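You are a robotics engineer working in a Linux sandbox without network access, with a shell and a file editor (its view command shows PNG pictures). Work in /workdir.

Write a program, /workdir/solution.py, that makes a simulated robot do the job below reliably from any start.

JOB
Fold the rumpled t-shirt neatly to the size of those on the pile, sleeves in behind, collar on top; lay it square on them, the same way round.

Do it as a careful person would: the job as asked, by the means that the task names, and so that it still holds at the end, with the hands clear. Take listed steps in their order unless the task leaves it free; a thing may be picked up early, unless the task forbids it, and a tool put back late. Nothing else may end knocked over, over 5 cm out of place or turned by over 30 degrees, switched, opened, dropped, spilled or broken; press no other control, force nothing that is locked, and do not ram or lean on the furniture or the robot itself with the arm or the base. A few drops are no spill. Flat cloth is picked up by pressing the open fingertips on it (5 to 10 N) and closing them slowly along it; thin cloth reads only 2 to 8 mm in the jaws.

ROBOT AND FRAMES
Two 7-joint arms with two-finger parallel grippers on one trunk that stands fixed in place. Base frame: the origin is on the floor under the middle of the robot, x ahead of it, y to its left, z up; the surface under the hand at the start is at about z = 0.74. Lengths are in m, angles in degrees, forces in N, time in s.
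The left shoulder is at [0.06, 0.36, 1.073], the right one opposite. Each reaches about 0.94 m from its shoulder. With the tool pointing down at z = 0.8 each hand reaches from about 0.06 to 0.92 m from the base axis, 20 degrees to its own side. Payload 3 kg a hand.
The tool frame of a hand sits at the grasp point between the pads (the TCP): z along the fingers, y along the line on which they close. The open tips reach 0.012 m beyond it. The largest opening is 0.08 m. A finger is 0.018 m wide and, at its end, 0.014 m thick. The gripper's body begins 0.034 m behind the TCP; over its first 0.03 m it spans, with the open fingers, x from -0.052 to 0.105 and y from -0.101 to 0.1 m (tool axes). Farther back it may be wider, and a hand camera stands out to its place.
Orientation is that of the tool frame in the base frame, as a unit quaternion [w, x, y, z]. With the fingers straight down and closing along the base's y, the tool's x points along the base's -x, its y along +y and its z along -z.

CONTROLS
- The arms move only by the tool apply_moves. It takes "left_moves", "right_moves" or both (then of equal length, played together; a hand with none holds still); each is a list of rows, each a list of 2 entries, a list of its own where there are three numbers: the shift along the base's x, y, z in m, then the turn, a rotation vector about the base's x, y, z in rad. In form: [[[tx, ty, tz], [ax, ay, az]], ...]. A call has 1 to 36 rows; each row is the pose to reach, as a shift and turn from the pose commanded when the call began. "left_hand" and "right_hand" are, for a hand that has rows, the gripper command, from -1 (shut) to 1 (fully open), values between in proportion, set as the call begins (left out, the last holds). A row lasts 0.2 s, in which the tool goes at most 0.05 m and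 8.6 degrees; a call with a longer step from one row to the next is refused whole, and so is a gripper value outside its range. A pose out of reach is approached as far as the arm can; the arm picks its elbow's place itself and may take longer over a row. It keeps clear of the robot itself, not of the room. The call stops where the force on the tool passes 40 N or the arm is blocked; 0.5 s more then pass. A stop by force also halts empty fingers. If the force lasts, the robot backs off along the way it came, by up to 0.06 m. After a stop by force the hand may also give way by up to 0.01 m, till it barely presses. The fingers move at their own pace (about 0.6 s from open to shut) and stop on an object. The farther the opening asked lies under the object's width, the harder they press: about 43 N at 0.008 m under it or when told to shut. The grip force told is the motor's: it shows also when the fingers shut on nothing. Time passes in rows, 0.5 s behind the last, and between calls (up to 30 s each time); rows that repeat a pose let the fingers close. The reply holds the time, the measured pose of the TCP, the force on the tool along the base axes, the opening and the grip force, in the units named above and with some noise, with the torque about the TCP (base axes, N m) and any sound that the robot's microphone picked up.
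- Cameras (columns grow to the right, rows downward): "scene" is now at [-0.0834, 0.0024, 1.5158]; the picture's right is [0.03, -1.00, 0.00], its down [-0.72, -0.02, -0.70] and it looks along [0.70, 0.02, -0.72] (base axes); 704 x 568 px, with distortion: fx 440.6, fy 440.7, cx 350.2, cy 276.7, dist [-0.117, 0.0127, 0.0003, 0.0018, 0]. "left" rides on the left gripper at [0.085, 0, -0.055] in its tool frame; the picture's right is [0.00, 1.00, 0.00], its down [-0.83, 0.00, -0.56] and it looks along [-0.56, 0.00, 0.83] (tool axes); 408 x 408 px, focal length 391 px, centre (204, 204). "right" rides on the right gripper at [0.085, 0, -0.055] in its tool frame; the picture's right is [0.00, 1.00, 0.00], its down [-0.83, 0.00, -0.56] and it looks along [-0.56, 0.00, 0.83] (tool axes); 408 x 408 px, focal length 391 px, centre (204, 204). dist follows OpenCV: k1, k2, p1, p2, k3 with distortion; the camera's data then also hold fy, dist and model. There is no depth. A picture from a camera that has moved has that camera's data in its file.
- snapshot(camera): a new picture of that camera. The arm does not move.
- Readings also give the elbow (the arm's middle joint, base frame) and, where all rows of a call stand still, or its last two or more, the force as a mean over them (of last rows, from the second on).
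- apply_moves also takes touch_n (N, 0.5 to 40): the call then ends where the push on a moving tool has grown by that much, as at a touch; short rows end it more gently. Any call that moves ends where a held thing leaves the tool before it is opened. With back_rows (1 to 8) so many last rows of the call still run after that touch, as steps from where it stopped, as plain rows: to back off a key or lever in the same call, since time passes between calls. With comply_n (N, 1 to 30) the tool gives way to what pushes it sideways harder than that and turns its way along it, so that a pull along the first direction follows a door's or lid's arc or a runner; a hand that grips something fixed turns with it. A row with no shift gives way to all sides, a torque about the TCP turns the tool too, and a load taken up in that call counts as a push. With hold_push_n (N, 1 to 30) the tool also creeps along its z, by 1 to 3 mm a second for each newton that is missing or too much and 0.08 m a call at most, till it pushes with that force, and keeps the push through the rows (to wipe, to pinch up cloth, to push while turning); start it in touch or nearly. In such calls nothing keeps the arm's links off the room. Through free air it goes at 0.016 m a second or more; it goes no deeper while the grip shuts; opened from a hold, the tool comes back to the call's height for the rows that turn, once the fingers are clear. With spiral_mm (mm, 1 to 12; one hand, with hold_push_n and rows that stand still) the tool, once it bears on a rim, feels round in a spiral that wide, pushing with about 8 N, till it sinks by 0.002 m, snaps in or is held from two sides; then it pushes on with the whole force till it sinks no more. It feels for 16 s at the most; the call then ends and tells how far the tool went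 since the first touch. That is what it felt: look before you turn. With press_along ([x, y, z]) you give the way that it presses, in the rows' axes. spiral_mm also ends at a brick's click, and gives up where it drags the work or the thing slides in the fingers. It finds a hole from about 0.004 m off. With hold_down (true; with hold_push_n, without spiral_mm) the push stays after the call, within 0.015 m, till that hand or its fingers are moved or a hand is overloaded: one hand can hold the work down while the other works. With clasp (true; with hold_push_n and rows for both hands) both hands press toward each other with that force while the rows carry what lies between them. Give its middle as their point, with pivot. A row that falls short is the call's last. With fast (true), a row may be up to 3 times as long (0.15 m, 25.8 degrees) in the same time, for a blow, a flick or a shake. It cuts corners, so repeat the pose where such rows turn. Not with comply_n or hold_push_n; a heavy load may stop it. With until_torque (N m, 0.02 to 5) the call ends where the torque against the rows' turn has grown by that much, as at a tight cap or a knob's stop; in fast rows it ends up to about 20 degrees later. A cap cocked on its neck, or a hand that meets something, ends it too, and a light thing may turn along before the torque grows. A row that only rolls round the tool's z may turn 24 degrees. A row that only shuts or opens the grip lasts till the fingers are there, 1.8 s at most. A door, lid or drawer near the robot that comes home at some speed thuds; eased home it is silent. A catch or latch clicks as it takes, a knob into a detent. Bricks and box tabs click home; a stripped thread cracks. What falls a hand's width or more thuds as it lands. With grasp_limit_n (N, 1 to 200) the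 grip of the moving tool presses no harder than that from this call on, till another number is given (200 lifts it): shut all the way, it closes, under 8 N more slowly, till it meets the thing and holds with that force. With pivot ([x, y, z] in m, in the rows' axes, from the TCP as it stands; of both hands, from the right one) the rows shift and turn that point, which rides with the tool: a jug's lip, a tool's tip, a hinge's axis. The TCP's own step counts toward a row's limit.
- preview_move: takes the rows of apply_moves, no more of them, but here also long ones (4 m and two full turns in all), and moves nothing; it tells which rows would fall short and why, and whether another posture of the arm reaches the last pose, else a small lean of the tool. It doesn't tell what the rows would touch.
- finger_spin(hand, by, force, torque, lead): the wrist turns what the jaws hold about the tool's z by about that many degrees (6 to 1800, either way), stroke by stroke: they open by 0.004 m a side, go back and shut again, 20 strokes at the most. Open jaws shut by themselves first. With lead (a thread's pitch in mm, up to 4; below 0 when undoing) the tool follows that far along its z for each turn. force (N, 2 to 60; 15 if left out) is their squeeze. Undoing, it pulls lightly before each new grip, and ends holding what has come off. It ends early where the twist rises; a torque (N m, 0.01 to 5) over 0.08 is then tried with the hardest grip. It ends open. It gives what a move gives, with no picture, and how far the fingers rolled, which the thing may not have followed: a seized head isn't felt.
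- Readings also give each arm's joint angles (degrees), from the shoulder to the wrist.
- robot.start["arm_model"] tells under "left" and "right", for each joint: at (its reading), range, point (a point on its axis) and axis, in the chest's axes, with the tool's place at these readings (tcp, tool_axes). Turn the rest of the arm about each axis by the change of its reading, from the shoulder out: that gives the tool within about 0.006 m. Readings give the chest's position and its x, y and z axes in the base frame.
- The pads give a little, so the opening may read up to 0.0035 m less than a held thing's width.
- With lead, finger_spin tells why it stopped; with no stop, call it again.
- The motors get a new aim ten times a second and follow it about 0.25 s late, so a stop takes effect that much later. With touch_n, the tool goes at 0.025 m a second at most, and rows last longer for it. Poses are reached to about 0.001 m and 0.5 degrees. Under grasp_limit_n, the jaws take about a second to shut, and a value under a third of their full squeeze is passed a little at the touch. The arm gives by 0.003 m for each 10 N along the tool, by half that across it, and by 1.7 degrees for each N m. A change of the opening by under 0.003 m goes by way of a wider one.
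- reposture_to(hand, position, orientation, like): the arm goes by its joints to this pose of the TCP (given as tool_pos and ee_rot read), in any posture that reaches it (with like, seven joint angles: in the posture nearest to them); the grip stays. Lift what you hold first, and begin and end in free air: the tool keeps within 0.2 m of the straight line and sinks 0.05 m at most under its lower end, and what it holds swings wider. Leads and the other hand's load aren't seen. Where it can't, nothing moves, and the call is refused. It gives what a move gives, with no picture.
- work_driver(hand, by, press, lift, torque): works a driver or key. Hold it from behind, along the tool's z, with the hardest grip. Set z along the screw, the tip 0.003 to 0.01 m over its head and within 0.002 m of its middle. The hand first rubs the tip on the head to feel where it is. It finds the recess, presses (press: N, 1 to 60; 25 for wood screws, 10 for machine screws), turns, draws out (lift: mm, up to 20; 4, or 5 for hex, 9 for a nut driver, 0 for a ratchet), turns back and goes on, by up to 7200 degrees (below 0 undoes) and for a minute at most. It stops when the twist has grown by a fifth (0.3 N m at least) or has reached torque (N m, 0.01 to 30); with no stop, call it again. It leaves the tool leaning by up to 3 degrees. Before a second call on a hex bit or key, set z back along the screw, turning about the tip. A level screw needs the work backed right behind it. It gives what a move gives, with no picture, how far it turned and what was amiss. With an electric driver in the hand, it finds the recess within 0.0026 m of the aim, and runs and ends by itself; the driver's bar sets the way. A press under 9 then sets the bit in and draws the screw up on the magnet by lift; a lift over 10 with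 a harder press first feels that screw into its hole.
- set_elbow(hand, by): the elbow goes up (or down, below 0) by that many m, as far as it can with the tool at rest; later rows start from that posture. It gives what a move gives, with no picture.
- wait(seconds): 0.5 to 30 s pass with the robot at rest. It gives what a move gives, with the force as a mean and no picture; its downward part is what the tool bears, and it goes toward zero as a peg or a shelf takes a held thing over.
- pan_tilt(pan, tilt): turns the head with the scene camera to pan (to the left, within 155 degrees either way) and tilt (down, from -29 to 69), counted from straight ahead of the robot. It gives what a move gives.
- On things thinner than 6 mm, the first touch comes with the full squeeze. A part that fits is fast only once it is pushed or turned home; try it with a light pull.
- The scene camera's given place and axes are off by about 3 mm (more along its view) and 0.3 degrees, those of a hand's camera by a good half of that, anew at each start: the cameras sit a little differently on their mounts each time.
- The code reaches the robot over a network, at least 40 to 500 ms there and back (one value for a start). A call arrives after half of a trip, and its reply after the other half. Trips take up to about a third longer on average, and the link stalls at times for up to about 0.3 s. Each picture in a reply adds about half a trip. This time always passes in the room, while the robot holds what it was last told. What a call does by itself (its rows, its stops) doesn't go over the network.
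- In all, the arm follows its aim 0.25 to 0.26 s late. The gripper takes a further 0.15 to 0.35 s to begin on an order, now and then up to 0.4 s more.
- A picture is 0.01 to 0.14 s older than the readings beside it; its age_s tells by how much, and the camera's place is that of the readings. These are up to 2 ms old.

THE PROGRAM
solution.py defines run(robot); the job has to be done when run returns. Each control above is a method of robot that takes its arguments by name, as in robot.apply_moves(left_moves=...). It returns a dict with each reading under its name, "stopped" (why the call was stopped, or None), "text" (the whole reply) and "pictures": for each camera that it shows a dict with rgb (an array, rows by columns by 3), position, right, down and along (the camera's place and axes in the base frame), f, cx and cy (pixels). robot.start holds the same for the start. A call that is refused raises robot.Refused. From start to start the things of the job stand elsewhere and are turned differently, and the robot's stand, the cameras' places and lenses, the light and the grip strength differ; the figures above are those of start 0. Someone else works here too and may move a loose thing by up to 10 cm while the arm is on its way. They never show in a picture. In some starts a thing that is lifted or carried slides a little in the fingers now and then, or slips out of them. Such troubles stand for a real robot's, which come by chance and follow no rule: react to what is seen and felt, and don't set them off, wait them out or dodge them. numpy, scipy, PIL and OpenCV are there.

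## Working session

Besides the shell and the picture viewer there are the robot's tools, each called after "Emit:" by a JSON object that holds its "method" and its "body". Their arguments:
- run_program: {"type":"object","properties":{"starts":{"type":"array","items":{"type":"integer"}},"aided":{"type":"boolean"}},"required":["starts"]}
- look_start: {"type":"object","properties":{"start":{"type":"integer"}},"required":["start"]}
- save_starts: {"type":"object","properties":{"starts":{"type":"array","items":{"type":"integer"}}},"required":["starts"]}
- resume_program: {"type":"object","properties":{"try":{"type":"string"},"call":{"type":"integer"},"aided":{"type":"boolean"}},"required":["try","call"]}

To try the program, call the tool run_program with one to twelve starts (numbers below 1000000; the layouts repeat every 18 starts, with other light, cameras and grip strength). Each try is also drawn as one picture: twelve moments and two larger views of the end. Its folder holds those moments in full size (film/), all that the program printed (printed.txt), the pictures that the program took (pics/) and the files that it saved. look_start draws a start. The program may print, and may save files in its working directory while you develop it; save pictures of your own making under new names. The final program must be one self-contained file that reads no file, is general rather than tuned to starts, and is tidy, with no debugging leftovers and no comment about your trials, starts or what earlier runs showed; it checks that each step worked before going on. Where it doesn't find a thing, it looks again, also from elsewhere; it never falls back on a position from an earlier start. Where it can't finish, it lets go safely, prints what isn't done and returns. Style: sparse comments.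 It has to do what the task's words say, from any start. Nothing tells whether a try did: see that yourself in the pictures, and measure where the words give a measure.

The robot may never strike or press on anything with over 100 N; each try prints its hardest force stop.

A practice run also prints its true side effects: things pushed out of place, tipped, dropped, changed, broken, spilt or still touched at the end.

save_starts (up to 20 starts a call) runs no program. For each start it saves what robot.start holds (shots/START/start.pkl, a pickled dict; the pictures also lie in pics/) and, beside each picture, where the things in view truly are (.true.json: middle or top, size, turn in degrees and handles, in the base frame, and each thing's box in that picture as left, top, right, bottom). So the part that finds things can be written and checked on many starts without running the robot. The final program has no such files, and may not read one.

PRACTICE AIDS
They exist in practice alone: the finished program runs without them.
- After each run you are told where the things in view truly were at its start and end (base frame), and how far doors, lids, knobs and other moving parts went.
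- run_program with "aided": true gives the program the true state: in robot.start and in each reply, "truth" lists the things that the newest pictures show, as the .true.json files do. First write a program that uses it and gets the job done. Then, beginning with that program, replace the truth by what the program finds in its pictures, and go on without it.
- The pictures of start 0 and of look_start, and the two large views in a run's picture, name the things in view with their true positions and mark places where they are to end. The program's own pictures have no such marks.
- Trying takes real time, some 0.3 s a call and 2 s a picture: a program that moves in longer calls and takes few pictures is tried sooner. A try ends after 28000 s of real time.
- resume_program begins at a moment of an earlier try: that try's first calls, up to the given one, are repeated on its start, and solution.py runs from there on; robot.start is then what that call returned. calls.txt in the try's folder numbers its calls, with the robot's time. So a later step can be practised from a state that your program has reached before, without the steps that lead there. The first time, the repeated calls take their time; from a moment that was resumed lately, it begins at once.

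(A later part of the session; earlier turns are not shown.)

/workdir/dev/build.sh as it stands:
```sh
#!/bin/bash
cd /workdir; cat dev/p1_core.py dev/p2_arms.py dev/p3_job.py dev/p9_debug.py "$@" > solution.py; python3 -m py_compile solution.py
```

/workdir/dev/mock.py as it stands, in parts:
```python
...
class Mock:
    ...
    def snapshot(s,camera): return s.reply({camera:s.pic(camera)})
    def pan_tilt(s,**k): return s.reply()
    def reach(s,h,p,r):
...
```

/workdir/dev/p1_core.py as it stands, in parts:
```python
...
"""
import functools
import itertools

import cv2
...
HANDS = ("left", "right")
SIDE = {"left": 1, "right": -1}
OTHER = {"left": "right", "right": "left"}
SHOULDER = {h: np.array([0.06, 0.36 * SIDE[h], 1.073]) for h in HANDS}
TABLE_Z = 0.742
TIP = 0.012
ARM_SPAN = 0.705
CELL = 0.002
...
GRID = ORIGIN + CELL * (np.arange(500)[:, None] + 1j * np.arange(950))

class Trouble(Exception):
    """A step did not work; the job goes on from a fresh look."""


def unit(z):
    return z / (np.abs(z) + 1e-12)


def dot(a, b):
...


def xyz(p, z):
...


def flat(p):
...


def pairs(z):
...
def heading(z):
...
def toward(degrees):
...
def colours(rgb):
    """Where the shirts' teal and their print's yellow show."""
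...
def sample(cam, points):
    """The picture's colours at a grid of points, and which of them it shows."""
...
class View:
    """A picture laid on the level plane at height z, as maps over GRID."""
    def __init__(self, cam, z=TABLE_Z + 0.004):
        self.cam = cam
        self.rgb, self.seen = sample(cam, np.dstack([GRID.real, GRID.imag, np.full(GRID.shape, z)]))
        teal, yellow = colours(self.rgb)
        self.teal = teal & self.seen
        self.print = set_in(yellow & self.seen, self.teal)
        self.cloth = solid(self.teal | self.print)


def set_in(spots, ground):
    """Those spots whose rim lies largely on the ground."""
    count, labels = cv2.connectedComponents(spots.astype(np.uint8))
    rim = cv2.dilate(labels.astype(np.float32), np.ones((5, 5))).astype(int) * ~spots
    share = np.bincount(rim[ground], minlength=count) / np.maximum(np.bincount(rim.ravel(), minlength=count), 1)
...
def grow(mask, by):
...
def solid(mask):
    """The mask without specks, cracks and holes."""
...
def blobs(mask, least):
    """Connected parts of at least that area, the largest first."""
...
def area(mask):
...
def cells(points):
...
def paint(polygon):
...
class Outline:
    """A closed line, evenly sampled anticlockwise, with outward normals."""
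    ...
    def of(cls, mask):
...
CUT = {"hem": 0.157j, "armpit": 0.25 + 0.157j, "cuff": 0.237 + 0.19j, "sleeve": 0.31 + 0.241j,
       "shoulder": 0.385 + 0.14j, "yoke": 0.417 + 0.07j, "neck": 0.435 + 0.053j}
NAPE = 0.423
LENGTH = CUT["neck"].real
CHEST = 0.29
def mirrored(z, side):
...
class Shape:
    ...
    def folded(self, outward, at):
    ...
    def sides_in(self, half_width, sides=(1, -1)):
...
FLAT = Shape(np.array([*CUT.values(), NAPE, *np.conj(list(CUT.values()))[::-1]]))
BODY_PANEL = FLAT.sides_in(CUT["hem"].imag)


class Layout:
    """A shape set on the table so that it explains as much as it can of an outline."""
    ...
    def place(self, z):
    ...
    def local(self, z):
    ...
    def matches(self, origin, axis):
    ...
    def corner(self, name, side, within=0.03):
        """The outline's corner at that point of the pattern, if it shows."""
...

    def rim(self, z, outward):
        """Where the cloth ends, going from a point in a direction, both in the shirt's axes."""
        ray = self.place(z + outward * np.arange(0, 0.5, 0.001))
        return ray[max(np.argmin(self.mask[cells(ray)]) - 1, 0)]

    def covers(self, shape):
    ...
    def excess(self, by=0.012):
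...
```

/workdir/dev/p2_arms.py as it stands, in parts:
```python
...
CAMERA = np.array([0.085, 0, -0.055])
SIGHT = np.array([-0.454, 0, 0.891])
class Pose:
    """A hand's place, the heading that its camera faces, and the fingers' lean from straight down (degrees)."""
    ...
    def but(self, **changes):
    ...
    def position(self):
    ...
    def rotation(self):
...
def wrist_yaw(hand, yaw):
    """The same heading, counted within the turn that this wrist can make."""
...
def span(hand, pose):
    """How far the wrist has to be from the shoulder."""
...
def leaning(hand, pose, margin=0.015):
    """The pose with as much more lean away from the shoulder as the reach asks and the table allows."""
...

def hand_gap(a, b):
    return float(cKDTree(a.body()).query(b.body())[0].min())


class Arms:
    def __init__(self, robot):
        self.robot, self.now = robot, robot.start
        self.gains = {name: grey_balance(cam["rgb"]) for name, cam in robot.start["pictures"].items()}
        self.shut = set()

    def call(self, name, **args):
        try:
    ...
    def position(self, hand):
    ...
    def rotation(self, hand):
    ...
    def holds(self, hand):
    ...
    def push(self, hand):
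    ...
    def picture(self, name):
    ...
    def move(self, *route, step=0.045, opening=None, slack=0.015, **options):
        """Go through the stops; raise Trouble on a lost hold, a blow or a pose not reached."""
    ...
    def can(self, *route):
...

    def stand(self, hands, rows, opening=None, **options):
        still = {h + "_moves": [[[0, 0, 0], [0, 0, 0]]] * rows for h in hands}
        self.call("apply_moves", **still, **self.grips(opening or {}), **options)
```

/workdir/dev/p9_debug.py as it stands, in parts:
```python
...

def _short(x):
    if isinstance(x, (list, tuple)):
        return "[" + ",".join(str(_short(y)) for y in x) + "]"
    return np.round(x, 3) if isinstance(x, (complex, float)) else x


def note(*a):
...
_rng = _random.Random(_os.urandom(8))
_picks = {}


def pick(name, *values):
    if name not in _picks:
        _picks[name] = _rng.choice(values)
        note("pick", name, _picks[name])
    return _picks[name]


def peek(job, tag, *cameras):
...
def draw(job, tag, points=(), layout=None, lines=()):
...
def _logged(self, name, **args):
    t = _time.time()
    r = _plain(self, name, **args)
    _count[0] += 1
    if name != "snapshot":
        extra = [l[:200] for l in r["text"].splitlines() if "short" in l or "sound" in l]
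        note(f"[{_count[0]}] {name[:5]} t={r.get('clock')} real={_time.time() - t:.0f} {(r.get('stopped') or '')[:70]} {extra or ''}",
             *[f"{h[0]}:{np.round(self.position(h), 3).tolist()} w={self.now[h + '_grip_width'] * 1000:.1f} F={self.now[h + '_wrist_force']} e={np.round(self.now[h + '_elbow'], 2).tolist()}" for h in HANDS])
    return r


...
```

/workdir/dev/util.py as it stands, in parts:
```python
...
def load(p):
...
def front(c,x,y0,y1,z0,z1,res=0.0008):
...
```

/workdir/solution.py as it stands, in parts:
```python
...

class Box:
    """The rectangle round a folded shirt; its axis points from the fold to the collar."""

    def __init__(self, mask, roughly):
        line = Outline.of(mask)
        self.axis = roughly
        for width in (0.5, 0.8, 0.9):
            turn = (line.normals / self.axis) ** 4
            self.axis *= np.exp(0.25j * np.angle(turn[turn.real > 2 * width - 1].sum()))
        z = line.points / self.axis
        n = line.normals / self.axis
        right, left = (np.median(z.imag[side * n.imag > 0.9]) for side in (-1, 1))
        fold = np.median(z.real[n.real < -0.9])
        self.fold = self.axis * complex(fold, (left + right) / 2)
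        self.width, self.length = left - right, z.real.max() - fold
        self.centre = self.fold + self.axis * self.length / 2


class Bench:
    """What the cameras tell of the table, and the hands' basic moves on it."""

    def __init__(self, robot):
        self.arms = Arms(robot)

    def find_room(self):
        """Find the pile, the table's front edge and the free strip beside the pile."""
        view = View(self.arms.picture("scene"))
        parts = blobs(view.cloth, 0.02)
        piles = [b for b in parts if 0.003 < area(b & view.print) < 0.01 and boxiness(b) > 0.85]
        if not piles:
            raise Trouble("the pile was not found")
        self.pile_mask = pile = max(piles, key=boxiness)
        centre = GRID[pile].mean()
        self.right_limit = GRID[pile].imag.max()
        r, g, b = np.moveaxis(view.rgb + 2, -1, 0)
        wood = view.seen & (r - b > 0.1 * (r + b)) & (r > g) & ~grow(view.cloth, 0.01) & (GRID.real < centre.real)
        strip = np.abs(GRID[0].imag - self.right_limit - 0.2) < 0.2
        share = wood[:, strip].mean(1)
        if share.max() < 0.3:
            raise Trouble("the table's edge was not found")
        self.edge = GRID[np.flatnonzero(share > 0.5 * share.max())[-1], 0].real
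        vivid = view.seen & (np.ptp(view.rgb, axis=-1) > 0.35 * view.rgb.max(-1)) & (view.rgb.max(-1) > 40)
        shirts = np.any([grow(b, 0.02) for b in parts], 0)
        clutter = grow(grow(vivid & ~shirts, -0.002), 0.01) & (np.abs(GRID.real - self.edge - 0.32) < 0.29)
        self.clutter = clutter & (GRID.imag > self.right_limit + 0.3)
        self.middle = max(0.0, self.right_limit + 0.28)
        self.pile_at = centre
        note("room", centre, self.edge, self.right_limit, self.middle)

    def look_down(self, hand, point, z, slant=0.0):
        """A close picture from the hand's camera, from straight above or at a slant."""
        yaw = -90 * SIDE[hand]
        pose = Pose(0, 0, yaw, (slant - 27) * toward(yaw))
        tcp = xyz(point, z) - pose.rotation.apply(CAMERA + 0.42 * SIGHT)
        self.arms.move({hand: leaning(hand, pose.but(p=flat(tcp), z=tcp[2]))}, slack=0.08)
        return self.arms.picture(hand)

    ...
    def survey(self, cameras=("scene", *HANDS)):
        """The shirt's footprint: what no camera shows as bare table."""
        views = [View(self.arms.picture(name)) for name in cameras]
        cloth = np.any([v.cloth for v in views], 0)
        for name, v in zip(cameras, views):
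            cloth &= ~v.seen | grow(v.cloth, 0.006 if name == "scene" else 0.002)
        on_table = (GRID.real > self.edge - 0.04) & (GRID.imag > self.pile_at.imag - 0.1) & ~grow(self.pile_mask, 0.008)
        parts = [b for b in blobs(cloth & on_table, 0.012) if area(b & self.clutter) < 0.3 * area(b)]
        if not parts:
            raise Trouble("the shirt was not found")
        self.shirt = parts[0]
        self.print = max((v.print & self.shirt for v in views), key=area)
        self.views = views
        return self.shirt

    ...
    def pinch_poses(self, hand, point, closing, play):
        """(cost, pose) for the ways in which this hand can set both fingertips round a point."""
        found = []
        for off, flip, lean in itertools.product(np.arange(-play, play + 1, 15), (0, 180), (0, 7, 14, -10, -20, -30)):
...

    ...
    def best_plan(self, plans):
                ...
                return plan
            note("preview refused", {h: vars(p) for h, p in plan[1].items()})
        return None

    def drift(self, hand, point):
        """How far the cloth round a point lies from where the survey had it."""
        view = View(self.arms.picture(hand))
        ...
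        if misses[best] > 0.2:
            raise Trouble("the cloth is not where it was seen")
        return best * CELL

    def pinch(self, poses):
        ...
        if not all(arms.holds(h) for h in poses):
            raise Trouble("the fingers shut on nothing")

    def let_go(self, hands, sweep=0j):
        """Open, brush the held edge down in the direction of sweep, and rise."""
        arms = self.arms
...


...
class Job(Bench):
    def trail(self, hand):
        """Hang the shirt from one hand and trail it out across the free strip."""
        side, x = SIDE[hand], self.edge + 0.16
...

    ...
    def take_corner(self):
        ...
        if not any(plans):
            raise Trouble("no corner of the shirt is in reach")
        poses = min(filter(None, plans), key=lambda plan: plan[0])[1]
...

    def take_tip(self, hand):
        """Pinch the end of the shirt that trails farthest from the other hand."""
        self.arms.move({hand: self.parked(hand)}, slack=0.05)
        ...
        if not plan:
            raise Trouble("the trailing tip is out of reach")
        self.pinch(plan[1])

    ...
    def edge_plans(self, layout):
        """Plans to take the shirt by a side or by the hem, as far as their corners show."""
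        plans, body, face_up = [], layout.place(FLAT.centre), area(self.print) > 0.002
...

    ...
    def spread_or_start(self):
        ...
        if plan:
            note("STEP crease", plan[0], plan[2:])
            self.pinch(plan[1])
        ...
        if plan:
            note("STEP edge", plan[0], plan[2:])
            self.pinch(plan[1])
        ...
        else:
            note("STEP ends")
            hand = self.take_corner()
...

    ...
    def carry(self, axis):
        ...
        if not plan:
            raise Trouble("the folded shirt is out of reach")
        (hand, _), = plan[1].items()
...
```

View /tmp/m.png

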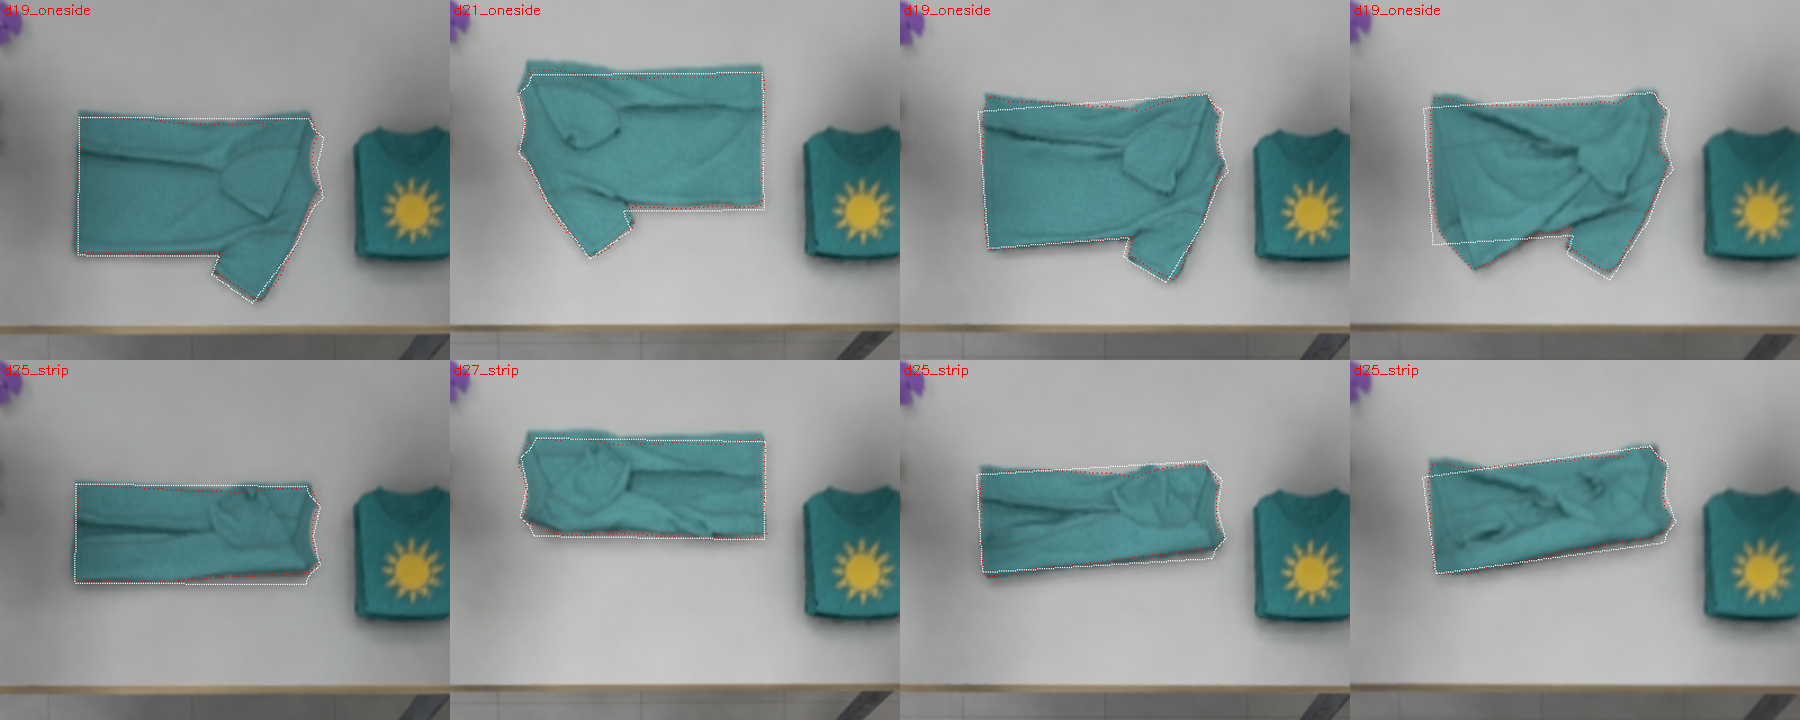

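```bash
cd /workdir && cp dev/p3_job.py dev/old_p3_job.py && python3 - <<'EOF'
import re
s=open('dev/p1_core.py').read()
s=s.replace('''import functools
import itertools
''','''import contextlib
import functools
import itertools
''')
s=s.replace('''class Trouble(Exception):
    """A step did not work; the job goes on from a fresh look."""
''','''class Trouble(Exception):
    """A step did not work; the job goes on from a fresh look."""


class Unseen(Trouble):
    """A thing was not found in the pictures."""
''')
s=s.replace('''        self.cloth = solid(self.teal | self.print)
''','''        self.cloth = solid(self.teal | self.print)

    def suns(self):
        """(middle, area) of each print that shows whole or nearly."""
        parts = [b & self.print for b in blobs(grow(self.print, 0.006), 0.005)]
        return [(GRID[part].mean(), area(part)) for part in parts]
''')
s=s.replace('''BODY_PANEL = FLAT.sides_in(CUT["hem"].imag)
''','''BODY_PANEL = FLAT.sides_in(CUT["hem"].imag)
SLEEVES = {side: FLAT.folded(-1j * side, -CUT["hem"].imag - 0.001) for side in (1, -1)}
FOLDED = FLAT.sides_in(0.09).folded(-1, -LENGTH / 2)
''')
s=s.replace('''    def rim(self, z, outward):''','''    def nearest(self, z):
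        return self.line.points[np.argmin(np.abs(self.line.points - self.place(z)))]

    def shows(self, a, b):
        """The share of a line in the shirt's axes along which the cloth ends."""
        return np.mean([abs(self.nearest(z) - self.place(z)) < 0.014 for z in np.linspace(a, b, 20)])

    def misfit(self):
        """How far the outline and the shape's lie apart, but for their worst twentieth."""
        gaps = np.abs(self.line.points[:, None] - self.place(self.shape.line.points))
        return max(np.percentile(gaps.min(axis), 95) for axis in (0, 1))

    def rim(self, z, outward):''')
s+='''

class Box:
    """The rectangle round a folded shirt; its axis points from the fold to the collar."""

    def __init__(self, layout):
        own = layout.matches(layout.origin, layout.axis)[3] < 0.025
        points, normals = layout.line.points[::2][own], layout.line.normals[::2][own]
        self.axis = layout.axis
        for least in (0.6, 0.8):
            turn = (normals / self.axis) ** 4
            self.axis *= np.exp(0.25j * np.angle(turn[turn.real > least].sum()))
        z, n = points / self.axis, normals / self.axis
        edges = z.imag[n.imag < -0.9], z.imag[n.imag > 0.9], z.real[n.real < -0.9]
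        if min(map(len, edges)) < 3:
            raise Trouble("an edge of the folded shirt does not show")
        right, left, fold = map(np.median, edges)
        self.fold = self.axis * complex(fold, (left + right) / 2)
        self.width, self.length = left - right, z.real.max() - fold

    @property
    def centre(self):
        return self.fold + self.axis * self.length / 2

    def corners(self, margin):
        a, b = self.length / 2 + margin, self.width / 2 + margin
        return self.centre + self.axis * np.array([a + 1j * b, -a + 1j * b, -a - 1j * b, a - 1j * b])


def folded_shirt(view):
    """The layout and the print's middle of the neatest folded shirt that lies print up."""
    fits = []
    for (sun, _), blob in itertools.product(view.suns(), blobs(view.cloth, 0.02)):
        if blob[cells(sun)]:
            layouts = [Layout(blob & (np.abs(GRID - sun) < 0.22), FOLDED, 1j ** k) for k in range(4)]
            fits += [(f, sun) for f in layouts if f.score > 0.25 and abs(f.place(CHEST) - sun) < 0.04]
    if not fits:
        raise Unseen("the pile was not found")
    return max(fits, key=lambda f: f[0].score - 5 * abs(f[0].place(CHEST) - f[1]))
'''
open('dev/p1_core.py','w').write(s)

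s=open('dev/p2_arms.py').read()
s=s.replace('''def hand_gap(a, b):
    return float(cKDTree(a.body()).query(b.body())[0].min())
''','''def feasible(stop):
    """Whether the hands reach these poses and leave each other room."""
    if any(span(hand, pose) > ARM_SPAN for hand, pose in stop.items()):
        return False
    if len(stop) == 1:
        return True
    a, b = stop.values()
    wrists = [p.position + p.rotation.apply([0, 0, -0.2]) for p in (a, b)]
    return np.linalg.norm(wrists[0] - wrists[1]) > 0.22 and cKDTree(a.body()).query(b.body())[0].min() > 0.03
''')
s=s.replace('''        self.shut = set()

''','''        self.shut, self.postures = set(), {}

''',1)
s=s.replace('''    def stand(self, hands''','''    def unwind(self, hand):
        """Return to the arm's first resting posture if it has wandered off."""
        angles = np.array(self.now[hand + "_joint angles"], float)
        first = self.postures.setdefault(hand, angles)
        note("posture", hand, np.round(angles - first).tolist())
        if np.abs(angles - first).max() > 35:
            with contextlib.suppress(Trouble):
                self.call("reposture_to", hand=hand, position=self.position(hand).tolist(),
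                          orientation=list(self.now[hand + "_ee_rot"]), like=first.tolist())

    def stand(self, hands''')
open('dev/p2_arms.py','w').write(s)
EOF
cat > dev/p3_job.py <<'EOF'


# ---------------------------------------------------------------- the work place

JAWS = 0.042
HANG_Z = TABLE_Z + 0.53
NEAREST_X = 0.36


class Bench:
    """What the cameras tell of the table, and the hands' basic moves on it."""

    def __init__(self, robot):
        self.arms = Arms(robot)
        self.pile, self.middle, self.searches = None, 0.0, 0

    def look_elsewhere(self):
        self.searches += 1
        for hand in HANDS:
            self.stand_aside(hand)
        self.arms.call("pan_tilt", pan=(0, -25, 25)[self.searches % 3], tilt=46)

    def find_room(self):
        """Find the pile, the table's front edge and the free strip beside the pile."""
        cam = self.arms.picture("scene")
        layout, _ = folded_shirt(View(cam, TABLE_Z + 0.03))
        centre = layout.place(FOLDED.centre)
        view = View(cam)
        r, g, b = np.moveaxis(view.rgb + 2, -1, 0)
        wood = view.seen & (r - b > 0.1 * (r + b)) & (r > g) & ~grow(view.cloth, 0.01) & (GRID.real < centre.real)
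        share = wood[:, np.abs(GRID[0].imag - centre.imag - 0.3) < 0.2].mean(1)
        if share.max() < 0.3:
            raise Unseen("the table's edge was not found")
        self.edge = GRID[np.flatnonzero(share > 0.5 * share.max())[-1], 0].real
        self.middle = centre.imag + 0.38
        self.park()
        self.measure_pile(centre)

    def look_down(self, hand, point, z, slant):
        """A close picture from the hand's camera, from straight above or at a slant."""
        yaw = -90 * SIDE[hand]
        pose = Pose(0, 0, yaw, (slant - 27) * toward(yaw))
        tcp = xyz(point, z) - pose.rotation.apply(CAMERA + 0.42 * SIGHT)
        self.arms.move({hand: leaning(hand, pose.but(p=flat(tcp), z=tcp[2]))}, slack=0.08)
        return self.arms.picture(hand)

    def top_view(self, point):
        """A view from above on the level of the print near this point, and that level."""
        hand = min(HANDS, key=lambda h: abs(point - flat(SHOULDER[h])))
        z, suns, slopes = TABLE_Z + 0.04, [], []
        for slant in (27, 0):
            cam = self.look_down(hand, point, z, slant)
            near = [sun for sun, _ in View(cam, z).suns() if abs(sun - point) < 0.16]
            if not near:
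                raise Unseen("no print shows on the pile")
            suns.append(min(near, key=lambda sun: abs(sun - point)))
            slopes.append((flat(cam["position"]) - suns[-1]) / (cam["position"][2] - z))
        peek(self, "top", hand)
        z += dot(suns[0] - suns[1], slopes[1] - slopes[0]) / abs(slopes[1] - slopes[0]) ** 2
        if not TABLE_Z < z < TABLE_Z + 0.15:
            raise Trouble("the two views of the pile do not agree")
        return View(cam, z), z

    def measure_pile(self, point):
        view, self.pile_z = self.top_view(point)
        layout, self.sun = folded_shirt(view)
        self.pile, self.sun_area = Box(layout), area(view.print & layout.mask)
        self.middle = self.pile.corners(0).imag.max() + 0.29
        self.park()
        self.scene_error = 0j
        self.scene_error = self.pile_shift(self.arms.picture("scene")) or 0j
        note("pile", self.pile_z, self.pile.centre, heading(self.pile.axis), self.pile.width, self.pile.length, self.sun, self.sun_area, self.scene_error, self.edge, self.middle)

    def pile_shift(self, cam):
        """How far the scene camera sees the pile's print from where it was measured; None if it is hidden."""
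        view = View({**cam, "usable": np.ones_like(cam["usable"])}, self.pile_z)
        shifts = [sun - self.sun - self.scene_error for sun, size in view.suns() if size > 0.7 * self.sun_area]
        return min((shift for shift in shifts if abs(shift) < 0.125), key=abs, default=None)

    def pile_mask(self, cam):
        """Where the pile stands or hides the table from this camera."""
        corners, eye = self.pile.corners(0.012), flat(cam["position"])
        shadow = eye + (corners - eye) * (cam["position"][2] - TABLE_Z) / (cam["position"][2] - self.pile_z)
        hull = cv2.convexHull(pairs(np.append(corners, shadow)).astype(np.float32))[:, 0]
        return paint(hull[:, 0] + 1j * hull[:, 1])

    def parked(self, hand):
        return leaning(hand, Pose(complex(self.edge + 0.24, self.middle + 0.26 * SIDE[hand]), 1.14, -90 * SIDE[hand]))

    def park(self, hands=HANDS):
        arms = self.arms
        raised = {h: leaning(h, arms.pose(h).but(z=max(arms.pose(h).z, TABLE_Z + 0.15))) for h in hands}
        arms.move(raised, {h: self.parked(h) for h in hands}, opening=dict.fromkeys(hands, JAWS), slack=0.05)
        for hand in hands:
            arms.unwind(hand)

    def stand_aside(self, hand):
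        y = max(self.middle + 0.42, 0.5) if hand == "left" else min(self.middle - 0.45, -0.56)
        self.arms.move({hand: Pose(complex(0.48, y), 1.14, -90 * SIDE[hand])}, opening={hand: JAWS}, slack=0.05)

    def survey(self, cameras=("scene", *HANDS)):
        """The shirt's footprint: what no camera shows as bare table."""
        views = [View(self.arms.picture(name)) for name in cameras]
        cloth = np.any([v.cloth for v in views], 0)
        for name, v in zip(cameras, views):
            cloth &= ~v.seen | grow(v.cloth, 0.006 if name == "scene" else 0.002)
        self.views, self.cloth = views, cloth
        beside = (GRID.real > self.edge - 0.04) & (np.abs(GRID.imag - self.middle) < 0.48) & ~self.pile_mask(views[0].cam)
        parts = blobs(grow(grow(cloth & beside, -0.004), 0.004), 0.015)
        if not parts:
            raise Unseen("the shirt was not found")
        self.shirt = cloth & beside & grow(parts[0], 0.006)
        self.print = max((v.print & self.shirt for v in views), key=area)
        return self.shirt

    def clears_pile(self, pose):
        body = np.vstack([pose.body(), pose.position + pose.rotation.apply([[0, y, TIP] for y in (-0.04, 0, 0.04)])])
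        z = (body[:, 0] + 1j * body[:, 1] - self.pile.centre) / self.pile.axis
        over = (np.abs(z.real) < self.pile.length / 2 + 0.015) & (np.abs(z.imag) < self.pile.width / 2 + 0.015)
        return not np.any(over & (body[:, 2] < self.pile_z + 0.001))

    def pinch_poses(self, hand, point, closing, play):
        """(cost, pose) for the ways in which this hand can set both fingertips round a point."""
        found = []
        for off, flip, lean in itertools.product(np.arange(-play, play + 1, 15), (0, 180), (0, 7, 14, -10, -20, -30)):
            yaw = wrist_yaw(hand, heading(closing) + 90 + off + flip)
            pose = Pose(point, TABLE_Z + TIP, yaw, lean * toward(yaw))
            twist = abs(yaw - heading(point - flat(SHOULDER[hand])) + 45 * SIDE[hand])
            if twist < 150 and span(hand, pose.but(z=pose.z + 0.03)) < ARM_SPAN and self.clears_pile(pose):
                found.append((abs(off) / 20 + abs(lean) / 30 + max(0, twist - 60) / 90, pose))
        return sorted(found, key=lambda f: f[0])[:16]

    def pinch_plans(self, spots, play=30, cost=0.0, **facts):
        """Ways to pinch {hand: (point, closing direction)}, each with its cost and poses."""
        if min(point.real for point, _ in spots.values()) < max(self.edge + 0.01, NEAREST_X - 0.03):
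            return []
        choices = itertools.product(*[self.pinch_poses(hand, *spot, play) for hand, spot in spots.items()])
        return [dict(facts, cost=cost + sum(f[0] for f in choice), poses=dict(zip(spots, [f[1] for f in choice])))
                for choice in choices]

    def pair_plans(self, a, b, closing=None, play=30, cost=0.0, **facts):
        """Ways to pinch two points, one with each hand; by default the jaws close across the line between them."""
        closing = closing or 1j * (a - b)
        return [plan for left, right in ((a, b), (b, a)) if unit(left - right).imag > -0.35
                for plan in self.pinch_plans({"left": (left, closing), "right": (right, closing)}, play,
                                             cost + 1 - unit(left - right).imag, **facts)]

    def best_plan(self, plans, then=lambda poses: []):
        """The cheapest plan that the arms can follow, with the stops that come after the pinch."""
        routes = ((plan, [plan["poses"], *then(plan["poses"])]) for plan in sorted(plans, key=lambda plan: plan["cost"])
                  if feasible(plan["poses"]))
        for plan, route in itertools.islice((r for r in routes if all(map(feasible, r[1]))), 10):
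            if self.arms.can(self.above(plan["poses"], 0.11), *route):
                return plan
            note("preview refused", [(h, p.p, p.yaw, p.lean) for h, p in plan["poses"].items()])
        return None

    @staticmethod
    def above(poses, height):
        return {h: leaning(h, p.but(z=p.z - TIP + height), 0) for h, p in poses.items()}

    def drift(self, hand, point):
        """How far the cloth round a point lies from where the survey had it."""
        view = View(self.arms.picture(hand))
        window = view.seen & (np.abs(GRID - point) < 0.06) & ~self.pile_mask(view.cam)
        rows, cols = np.nonzero(window)
        if area(window) < 0.002:
            return 0j
        misses = {complex(a, b): np.mean(view.cloth[window] != self.cloth[np.clip(rows - a, 0, len(GRID) - 1), cols - b])
                  for a in range(-10, 11) for b in range(-10, 11)}
        best = min(misses, key=lambda s: misses[s] + 0.0004 * abs(s) ** 2)
        note("drift", hand, best * CELL, round(misses[best], 3), round(misses[0j], 3))
        if misses[best] > 0.2:
            raise Trouble("the cloth is not where it was seen")
        return best * CELL

    def pinch(self, poses):
        arms = self.arms
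        if len(poses) == 1 and not arms.shut:
            self.stand_aside(OTHER[next(iter(poses))])
        arms.move(self.above(poses, 0.2), self.above(poses, 0.11), opening=dict.fromkeys(poses, JAWS), slack=0.03)
        poses = {h: p.but(p=p.p + self.drift(h, p.p)) for h, p in poses.items()}
        arms.move(*[{h: p.but(z=p.z + gap) for h, p in poses.items()} for gap in (0.04, 0.013)], step=0.035)
        self.press_and_shut(poses)

    def press_and_shut(self, hands):
        arms = self.arms
        for _ in range(3):
            arms.stand(hands, 6, hold_push_n=6)
            if all(arms.push(h) > 2.5 for h in hands):
                break
        arms.stand(hands, 5, dict.fromkeys(hands, 0), hold_push_n=6)
        if not all(arms.holds(h) for h in hands):
            raise Trouble("the fingers shut on nothing")

    def let_go(self, hands, sweep=0j):
        """Open, brush the held edge down in the direction of sweep, and rise."""
        arms = self.arms
        arms.stand(hands, 2, dict.fromkeys(hands, JAWS))
        swept = {h: leaning(h, arms.pose(h).but(p=arms.pose(h).p + sweep), 0) for h in hands}
        arms.move(swept, self.above(swept, 0.08), step=0.02, slack=0.05)


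# ---------------------------------------------------------------- spreading

class Spreader(Bench):
    """Hangs the shirt from ever better points until it lies flat, print up."""

    def trail(self, hand):
        """Hang the shirt from one hand and trail it out across the free strip."""
        side, x = SIDE[hand], self.edge + 0.16
        first, last = (max(self.middle, 0) + y for y in (-0.26, 0.26)) if side > 0 else (self.middle + 0.2, self.middle - 0.22)
        start, yaw = self.arms.pose(hand), -90 * side
        route = [start.but(z=max(start.z, TABLE_Z + 0.2)), Pose(complex(x, first), HANG_Z + 0.05, yaw),
                 Pose(complex(x, first + 0.04 * side), HANG_Z - 0.08, yaw), Pose(complex(x, last), TABLE_Z + 0.12, yaw)]
        self.arms.move(*[{hand: leaning(hand, p)} for p in route], slack=0.06)

    def take_corner(self):
        centre, plans = GRID[self.shirt].mean(), []
        for (point, inward, turn), hand in itertools.product(Outline.of(self.shirt).corners(25), HANDS):
            cost = 3.3 * ((hand == "right") - min(turn, 90) / 45 - abs(point - centre) / 0.05)
            plans += self.pinch_plans({hand: (point + 0.02 * inward, inward)}, 75, cost)
        plan = self.best_plan(plans)
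        if not plan:
            raise Trouble("no corner of the shirt is in reach")
        self.pinch(plan["poses"])
        return next(iter(plan["poses"]))

    def take_tip(self, hand):
        """Pinch the end of the shirt that trails farthest from the other hand."""
        self.arms.move({hand: self.parked(hand)}, slack=0.05)
        held, plans = self.arms.pose(OTHER[hand]).p, []
        for point, inward, turn in Outline.of(self.survey(("scene", hand))).corners(35):
            if abs(point - held) > 0.27:
                cost = -100 * abs(point - held) - 0.05 * min(turn, 90)
                plans += self.pinch_plans({hand: (point + 0.018 * inward, 1j * (held - point))}, 75, cost)
        plan = self.best_plan(plans)
        if not plan:
            raise Trouble("the trailing tip is out of reach")
        draw(self, "tip", [plan["poses"][hand].p])
        self.pinch(plan["poses"])

    @staticmethod
    def level(centre, z, width, lean=8, across=1j):
        """Both hands abreast, their cameras outward."""
        return {h: leaning(h, Pose(centre + SIDE[h] * across * width / 2, z, heading(across) - 90 - 90 * SIDE[h],
                                   -lean * SIDE[h] * across)) for h in HANDS}

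    def hang(self, taut, top):
        """Lift what both hands hold and pull it taut; gives how far they are apart."""
        arms = self.arms
        now = {h: arms.pose(h) for h in HANDS}
        between = now["left"].p - now["right"].p
        centre, width, across = now["right"].p + between / 2, abs(between) - 0.015, unit(between)
        spot, low = complex(max(self.edge + 0.08, NEAREST_X + 0.05), self.middle), TABLE_Z + 0.14
        route = [{h: leaning(h, p.but(p=p.p - 0.007 * SIDE[h] * across, z=low)) for h, p in now.items()}]
        route += [self.level(centre + s * (spot - centre), low + s * (top - low), width, across=across * (1j / across) ** s)
                  for s in (0.33, 0.67, 1)]
        arms.move(*route, slack=0.04)
        reached = arms.move(self.level(spot, top, taut), step=0.008, touch_n=2.0, slack=0.05)
        peek(self, "hang")
        note("hang", taut, abs(arms.pose("left").p - arms.pose("right").p), reached)
        return abs(arms.pose("left").p - arms.pose("right").p) - (0 if reached else 0.006)

    def hanging(self):
        """How far the shirt hangs down from the hands, and whether its print faces the robot."""
        x, y, top = (self.arms.position("left") + self.arms.position("right")) / 2
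        ys, zs = np.meshgrid(y + np.arange(-0.2, 0.2, CELL), np.arange(top, TABLE_Z, -CELL))
        rgb, seen = sample(self.arms.picture("scene"), np.dstack([np.full_like(ys, x), ys, zs]))
        teal, yellow = colours(rgb)
        parts = blobs(solid(teal & seen), 0.01)
        if not parts:
            return LENGTH, True
        shown = set_in(yellow, teal) & (np.abs(ys - y) < 0.16) & (top - zs < 0.36)
        note("hanging", CELL * np.flatnonzero(parts[0].any(1))[-1], area(shown))
        return CELL * np.flatnonzero(parts[0].any(1))[-1], area(shown) > 0.001

    def lay_away(self, width, depth):
        """Draw the hanging shirt out away from the robot; the side that faced the robot ends up on top."""
        near, far = (complex(x, self.middle) for x in (NEAREST_X, depth + max(NEAREST_X + 0.04, self.edge + 0.02)))
        while far.real > near.real + 0.25 and not feasible(self.level(far + 0.03, TABLE_Z + 0.03, width, 0)):
            far -= 0.01
        touch = TABLE_Z + max(depth + 0.01 - np.clip(self.edge - NEAREST_X, 0, 0.05), 0.2)
        self.arms.move(self.level(near, self.arms.pose("left").z, width), self.level(near, touch, width),
                       self.level(far - 0.08, TABLE_Z + 0.07, width, 0), self.level(far, TABLE_Z + 0.022, width, 0),
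                       step=0.04, slack=0.04)
        self.let_go(HANDS, 0.035)

    def lay_toward(self, width, depth, sweep=0.035):
        """Draw the hanging shirt out toward the robot; the side that faced away ends up on top."""
        near = complex(max(self.edge + 0.05, NEAREST_X + 0.05), self.middle)
        far, clear = near + depth + 0.04, TABLE_Z + depth + 0.04
        while far.real > near.real + 0.25 and not feasible(self.level(far + 0.015, clear, width)):
            far -= 0.01
        touch = TABLE_Z + min(depth, (far - near).real - 0.02)
        note("lay_toward", near, far, depth)
        self.arms.move(self.level(far - 0.06, clear, width), *[self.level(far, clear, width)] * 3, self.level(far, touch, width),
                       self.level(near + 0.08, TABLE_Z + 0.07, width, 0), self.level(near, TABLE_Z + 0.022, width, 0),
                       step=0.04, slack=0.04)
        self.let_go(HANDS, -sweep)

    def edge_plans(self, layout):
        """Plans to take the shirt by a side or by the hem, as far as their corners show."""
        plans, hems = [], {}
        for side in (1, -1):
            hem, armpit, tip = (mirrored(CUT[name], side) for name in ("hem", "armpit", "sleeve"))
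            hems[side] = layout.corner("hem", side)
            low = hems[side] or layout.nearest(hem)
            tops = [(layout.corner("sleeve", side) or layout.nearest(tip), tip, 0)]
            if layout.covers(BODY_PANEL) > 0.9:
                tops.append((layout.rim(armpit - 0.007j * side, 1) - 0.006 * layout.axis, mirrored(CUT["shoulder"], side), 3))
            for top, ideal, extra in tops:
                errors = abs(low - layout.place(hem)), abs(top - layout.place(ideal))
                if max(errors) < 0.07 and layout.shows(hem, armpit) > 0.35:
                    along = unit(top - low)
                    inward = -1j * side * along
                    ends = low + 0.016 * along + 0.003 * inward, top - 0.006 * along + 0.012 * inward
                    plans += self.pair_plans(*ends, cost=extra + 40 * sum(errors), taut=abs(ends[0] - ends[1]) + 0.006, depth=0.45)
        if None not in hems.values() and layout.covers(BODY_PANEL) < 0.9:
            along = unit(hems[1] - hems[-1])
            ends = [hems[side] - 0.016 * side * along + 0.003 * layout.axis for side in (1, -1)]
            plans += self.pair_plans(*ends, cost=4, taut=2 * CUT["hem"].imag - 0.026, depth=LENGTH)
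        return plans

    def spread(self, layout):
        plan = layout.score > 0.3 and self.best_plan(self.edge_plans(layout))
        if plan:
            note("STEP edge", plan["cost"], plan["taut"], plan["depth"])
            self.pinch(plan["poses"])
            width = self.hang(plan["taut"], TABLE_Z + plan["depth"] + 0.07)
            lay = self.lay_away if self.hanging()[1] else self.lay_toward
            lay(width, plan["depth"])
        else:
            note("STEP ends")
            hand = self.take_corner()
            self.trail(hand)
            self.take_tip(OTHER[hand])
            self.lay_away(self.hang(0.56, HANG_Z), self.hanging()[0])

    def put_down(self):
        """Lay whatever the hands still hold on the free strip and open them."""
        arms = self.arms
        held = [h for h in HANDS if arms.holds(h)]
        with contextlib.suppress(Trouble):
            if held and arms.pose(held[0]).z > TABLE_Z + 0.15:
                if len(held) == 1:
                    self.stand_aside(OTHER[held[0]])
                    self.trail(held[0])
                else:
                    width = abs(arms.pose("left").p - arms.pose("right").p)
                    arms.move(self.level(complex(self.edge + 0.2, self.middle), arms.pose("left").z, width), slack=0.1)
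        with contextlib.suppress(Trouble):
            held = [h for h in HANDS if arms.holds(h)]
            if held:
                arms.move({h: leaning(h, arms.pose(h).but(z=min(arms.pose(h).z, TABLE_Z + 0.09))) for h in held}, slack=0.1)
        with contextlib.suppress(Trouble):
            if arms.shut:
                self.let_go(list(arms.shut))


# ---------------------------------------------------------------- folding

def arc(poses, travel, height):
    """Stops that carry each held edge by its travel, over a crease half way."""
    route = []
    for angle in np.radians(np.arange(20, 181, 20)):
        s, rise = (1 - np.cos(angle)) / 2, abs(np.sin(angle)) ** 0.7
        route.append({h: leaning(h, p.but(p=p.p + s * travel(p.p), z=p.z + rise * min(0.42 * abs(travel(p.p)), height) + 0.014 * s))
                      for h, p in poses.items()})
    return route


class Job(Spreader):
    def __init__(self, robot):
        super().__init__(robot)
        self.folds, self.repeats, self.axis = 0, 0, None

    @property
    def half(self):
        return self.pile.width / 2 + 0.003

    def crease_plans(self, layout):
        """Plans to take the shirt, flat and print up, on the line of a side fold, with the flap beyond the hands."""
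        if layout.covers(BODY_PANEL) < 0.93 or layout.excess() > 0.003 or area(self.print) < 0.7 * self.sun_area:
            return []
        plans = []
        for side in (1, -1):
            hem, top = (layout.rim(complex(0.2, side * (self.half + out)), end) for end, out in ((-1, 0.004), (1, 0.008)))
            if abs(layout.local(hem).real) < 0.015 and abs(top - hem) > 0.385 and layout.covers(SLEEVES[side]) > 0.4:
                ends = hem + 0.014 * layout.axis, top - 0.016 * layout.axis
                plans += [plan for plan in self.pair_plans(*ends, taut=abs(ends[0] - ends[1]) + pick("taut", 0.012, 0.025))
                          if side * dot(plan["poses"]["left"].p - plan["poses"]["right"].p, layout.axis) < 0]
        return plans

    def fold_first_side(self, layout):
        """Hang the shirt from the crease, so that the flap falls against its back, and lay it down on its front."""
        plan = self.best_plan(self.crease_plans(layout))
        if not plan:
            return self.spread(layout)
        note("STEP crease", plan["cost"], plan["taut"])
        depth = CUT["sleeve"].imag + self.half
        self.pinch(plan["poses"])
        self.folds = 1
        self.lay_toward(self.hang(plan["taut"], TABLE_Z + depth + 0.07), depth, pick("csweep", 0.035, 0.015))

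    def turn_over(self, plans, travel, height):
        """Pinch by the best of the plans and lay the held edge down where travel takes it."""
        plan = self.best_plan(plans, lambda poses: arc(poses, travel, height))
        if not plan:
            raise Trouble("the next fold is out of reach")
        note("STEP turn", self.folds, plan["cost"], [(h, p.p, p.yaw, p.lean) for h, p in plan["poses"].items()])
        self.pinch(plan["poses"])
        self.folds += 1
        held = {h: self.arms.pose(h) for h in plan["poses"]}
        self.arms.move(*arc(held, travel, height), step=0.03, slack=0.025)
        self.let_go(list(held), 0.03 * unit(travel(next(iter(held.values())).p)))

    def fold_second_side(self, layout):
        side = np.sign(layout.shape.centre.imag)
        inward = -1j * side * layout.axis
        hem = layout.rim(layout.local(layout.rim(0.1 + 0.14j * side, -1)).real + 0.016, 1j * side)
        sleeve = layout.corner("sleeve", side, 0.05) or layout.rim(CUT["sleeve"].real, 1j * side)
        first = np.mean([abs(layout.local(layout.rim(x, -1j * side)).imag) for x in (0.08, 0.16, 0.24, 0.32)])
        crease = layout.place(1j * side * (1.5 * self.half - first / 2))
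        plans = self.pair_plans(hem + 0.002 * inward, sleeve + 0.01 * inward, inward, 45)
        # The pinch draws the shirt toward the hands, and the bend takes up some cloth.
        self.turn_over(plans, lambda p: inward * (2 * dot(crease - p, inward) - 0.048), 0.09)

    def fold_in_half(self, layout):
        """Lay the hem on the shoulders, by its two corners or else by its middle."""
        left, right = (layout.local(layout.rim(0.03, 1j * side)).imag - 0.016 * side for side in (1, -1))
        a, b, middle = (layout.rim(complex(0.1, y), -1) + inset * layout.axis
                        for y, inset in ((left, pick("inset", 0.004, 0.01)), (right, pick("inset")), ((left + right) / 2, 0.014)))
        plans = self.pair_plans(a, b, layout.axis, 15)
        for hand in HANDS:
            plans += self.pinch_plans({hand: (middle, layout.axis)}, 15, 10)
        shoulders = layout.place(0.394)
        self.turn_over(plans, lambda p: layout.axis * dot(shoulders - p, layout.axis), pick("height", 0.1, 0.15))

    def carry_route(self, poses, box):
        """Stops that raise the folded shirt by its fold, and stops that lay it print up on the pile."""
        (hand, start), = poses.items()
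        pile, hang = self.pile, box.length - 0.008 - pick("cinset")
        yaw, clear = start.yaw + heading(-pile.axis / box.axis), self.pile_z + hang + 0.04
        lift = [start.but(p=start.p + 0.8 * hang * (1 - np.cos(a)) * box.axis, z=start.z + hang * np.sin(a), lean=0)
                for a in np.radians((20, 45, 70, 90))]
        lift.append(lift[-1].but(z=clear))
        rest = pile.fold + (0.009 + pick("cinset")) * pile.axis
        lay = [Pose(rest + (hang + 0.01) * pile.axis, clear, yaw)]
        lay += [Pose(rest + s * (hang + 0.01) * pile.axis, self.pile_z + 0.024 + s * (hang - 0.024), yaw) for s in (1, 0.5, 0)]
        return [[{hand: leaning(hand, p)} for p in part] for part in (lift, lay)]

    def carry(self, layout):
        box, plans = Box(layout), []
        note("package", box.width, box.length, heading(box.axis), area(self.shirt))
        peek(self, "package", *HANDS)
        for hand in HANDS:
            plans += [plan for plan in self.pinch_plans({hand: (box.fold + pick("cinset", 0.008, 0.02) * box.axis, box.axis)}, 0, hand == "left")
                      if abs(plan["poses"][hand].yaw + heading(-self.pile.axis / box.axis) + 70 * SIDE[hand]) < 110]
        plan = self.best_plan(plans, lambda poses: sum(self.carry_route(poses, box), []))
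        if not plan:
            raise Trouble("the folded shirt is out of reach")
        self.pinch(plan["poses"])
        held = {h: self.arms.pose(h) for h in plan["poses"]}
        self.arms.move(*self.carry_route(held, box)[0], step=0.03, slack=0.03)
        peek(self, "lifted")
        shift = self.pile_shift(self.arms.picture("scene"))
        note("shift", shift)
        if shift and abs(shift) > 0.008:
            self.pile.fold += shift
            self.sun += shift
        self.folds = 4
        self.arms.move(*self.carry_route(held, box)[1], step=0.03, slack=0.03)
        self.let_go(list(held), -0.03 * self.pile.axis)

    def lies_well(self):
        """Whether the shirt lies on the pile, smooth, square and the same way round."""
        try:
            view, z = self.top_view(self.pile.centre)
            layout, sun = folded_shirt(view)
            box = Box(layout)
        except Trouble:
            return False
        beyond = area(layout.mask & ~paint(self.pile.corners(0.018)))
        note("FINAL", z - self.pile_z, (sun - self.sun) / self.pile.axis, (box.centre - self.pile.centre) / self.pile.axis, box.width, box.length,
             heading(box.axis / self.pile.axis), round(beyond, 4), area(view.print & layout.mask) / self.sun_area, layout.misfit())
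        return True

    def recognise(self, folds):
        """The shirt's layout if it lies as it should after so many folds."""
        if folds == 1:
            layouts = [Layout(self.shirt, FLAT.sides_in(self.half, [side])) for side in (1, -1)]
        else:
            layouts = [Layout(self.shirt, FLAT.sides_in(self.half) if folds == 2 else FOLDED, self.axis)]
        layout = max(layouts, key=lambda f: f.match)
        note("check", folds, layout.match, layout.misfit(), area(self.print), heading(layout.axis),
             [round(abs(layout.rim(x, 1j) - layout.rim(x, -1j)), 3) for x in (0.03, 0.1, 0.2, 0.3, 0.37)])
        draw(self, f"fold{folds}", [], layout)
        return layout if layout.misfit() < 0.028 and area(self.print) < 0.002 else None

    def step(self):
        """Look, and do the next thing; True when the job is done."""
        if self.pile is None:
            self.find_room()
        if self.folds == 4:
            self.lies_well()
            self.park()
            return True
        self.park()
        shift = self.pile_shift(self.arms.picture("scene"))
        if shift and abs(shift) > 0.012:
            note("pile moved", shift)
            self.measure_pile(self.pile.centre + shift)
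        self.survey()
        before = self.folds
        for folds in (before, before - 1):
            layout = folds > 0 and self.repeats < 3 and self.recognise(folds)
            if layout:
                self.folds, self.axis = folds, layout.axis
                self.repeats += 1
                (self.fold_second_side, self.fold_in_half, self.carry)[folds - 1](layout)
                self.repeats = 0
                return False
        self.folds = self.repeats = 0
        layout = Layout(self.shirt)
        note("layout", layout.score, layout.match, layout.covers(BODY_PANEL), layout.excess(), area(self.print))
        draw(self, "survey", [c[0] for c in layout.corners], layout)
        self.fold_first_side(layout)
        return False


def run(robot):
    job = Job(robot)
    for _ in range(16):
        try:
            if job.step():
                return
        except Trouble as why:
            note("TROUBLE", why)
            job.put_down()
            if isinstance(why, Unseen):
                with contextlib.suppress(Trouble):
                    job.look_elsewhere()
        if job.arms.now["clock"] > 260 and job.folds == 0:
            return
EOF
python3 - <<'EOF'
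s=open('/workdir/dev/p9_debug.py').read()
s=s.replace("        _picks[name] = _rng.choice(values)","        _picks[name] = _rng.choice(values or _defaults[name])")
s=s.replace("_picks = {}","_picks = {}\n_defaults = {'cinset': (0.008, 0.02)}")
s=s.replace("def _short(x):\n    if isinstance(x, (list, tuple)):","def _short(x):\n    if isinstance(x, (list, tuple)):")
open('/workdir/dev/p9_debug.py','w').write(s)
EOF
dev/build.sh; cat > /tmp/b.py <<'EOF'
import sys,pickle,json,numpy as np,os,time
sys.path.insert(0,'/workdir'); import solution as S
os.chdir('/tmp')
for k in range(18):
    st=pickle.load(open(f'/workdir/shots/{k}/start.pkl','rb'))
    class R:
        start=st
        class Refused(Exception): pass
        def snapshot(s,camera): return st
    j=S.Job(R()); j.park=lambda:None; got=[]; j.measure_pile=got.append
    t=time.time()
    try: j.find_room()
    except S.Trouble as e: print(k,e); continue
    T=json.load(open(f'/workdir/shots/{k}/pics/000_scene.true.json'))['things']; p=max([x for x in T if 'folded' in x['name']],key=lambda x:x['centre'][2])['centre']
    L,sun=S.folded_shirt(S.View(j.arms.picture('scene'),S.TABLE_Z+0.03))
    print(k,np.round(got[0]-complex(*p[:2]),3),round(j.edge-p[0],3),round(L.score,2),round(S.heading(L.axis)),round(abs(L.place(S.CHEST)-sun),3),round(time.time()-t,1))
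EOF
python3 /tmp/b.py
```

```text
0 (-0.013+0.008j) -0.217 0.62 1 0.009 0.9
1 (-0.007+0.004j) -0.217 0.63 1 0.007 0.9
2 (-0.023+0.009j) -0.227 0.63 1 0.008 1.0
3 (-0.012+0.004j) -0.221 0.63 1 0.006 1.0
4 (-0.02+0.006j) -0.223 0.64 1 0.007 0.9
5 (-0.022+0.014j) -0.225 0.62 0 0.01 1.0
6 (-0.008-0.004j) -0.217 0.62 0 0.007 0.7
7 (-0.015+0.005j) -0.223 0.62 1 0.008 0.8
8 (-0.018+0.014j) -0.223 0.6 1 0.008 0.7
9 (-0.019+0.006j) -0.223 0.61 1 0.01 0.7
10 (-0.004+0.008j) -0.215 0.63 1 0.006 0.7
11 (-0.013+0.006j) -0.219 0.58 0 0.01 0.7
12 (-0.016+0.004j) -0.221 0.63 0 0.008 0.7
13 (-0.015+0.007j) -0.223 0.63 1 0.007 0.8
14 (-0.008+0.007j) -0.219 0.65 1 0.006 0.7
15 (-0.01+0.007j) -0.217 0.62 1 0.008 0.7
16 (-0.016+0.003j) -0.223 0.64 1 0.007 0.9
17 (-0.01+0.01j) -0.217 0.64 1 0.005 0.7
```

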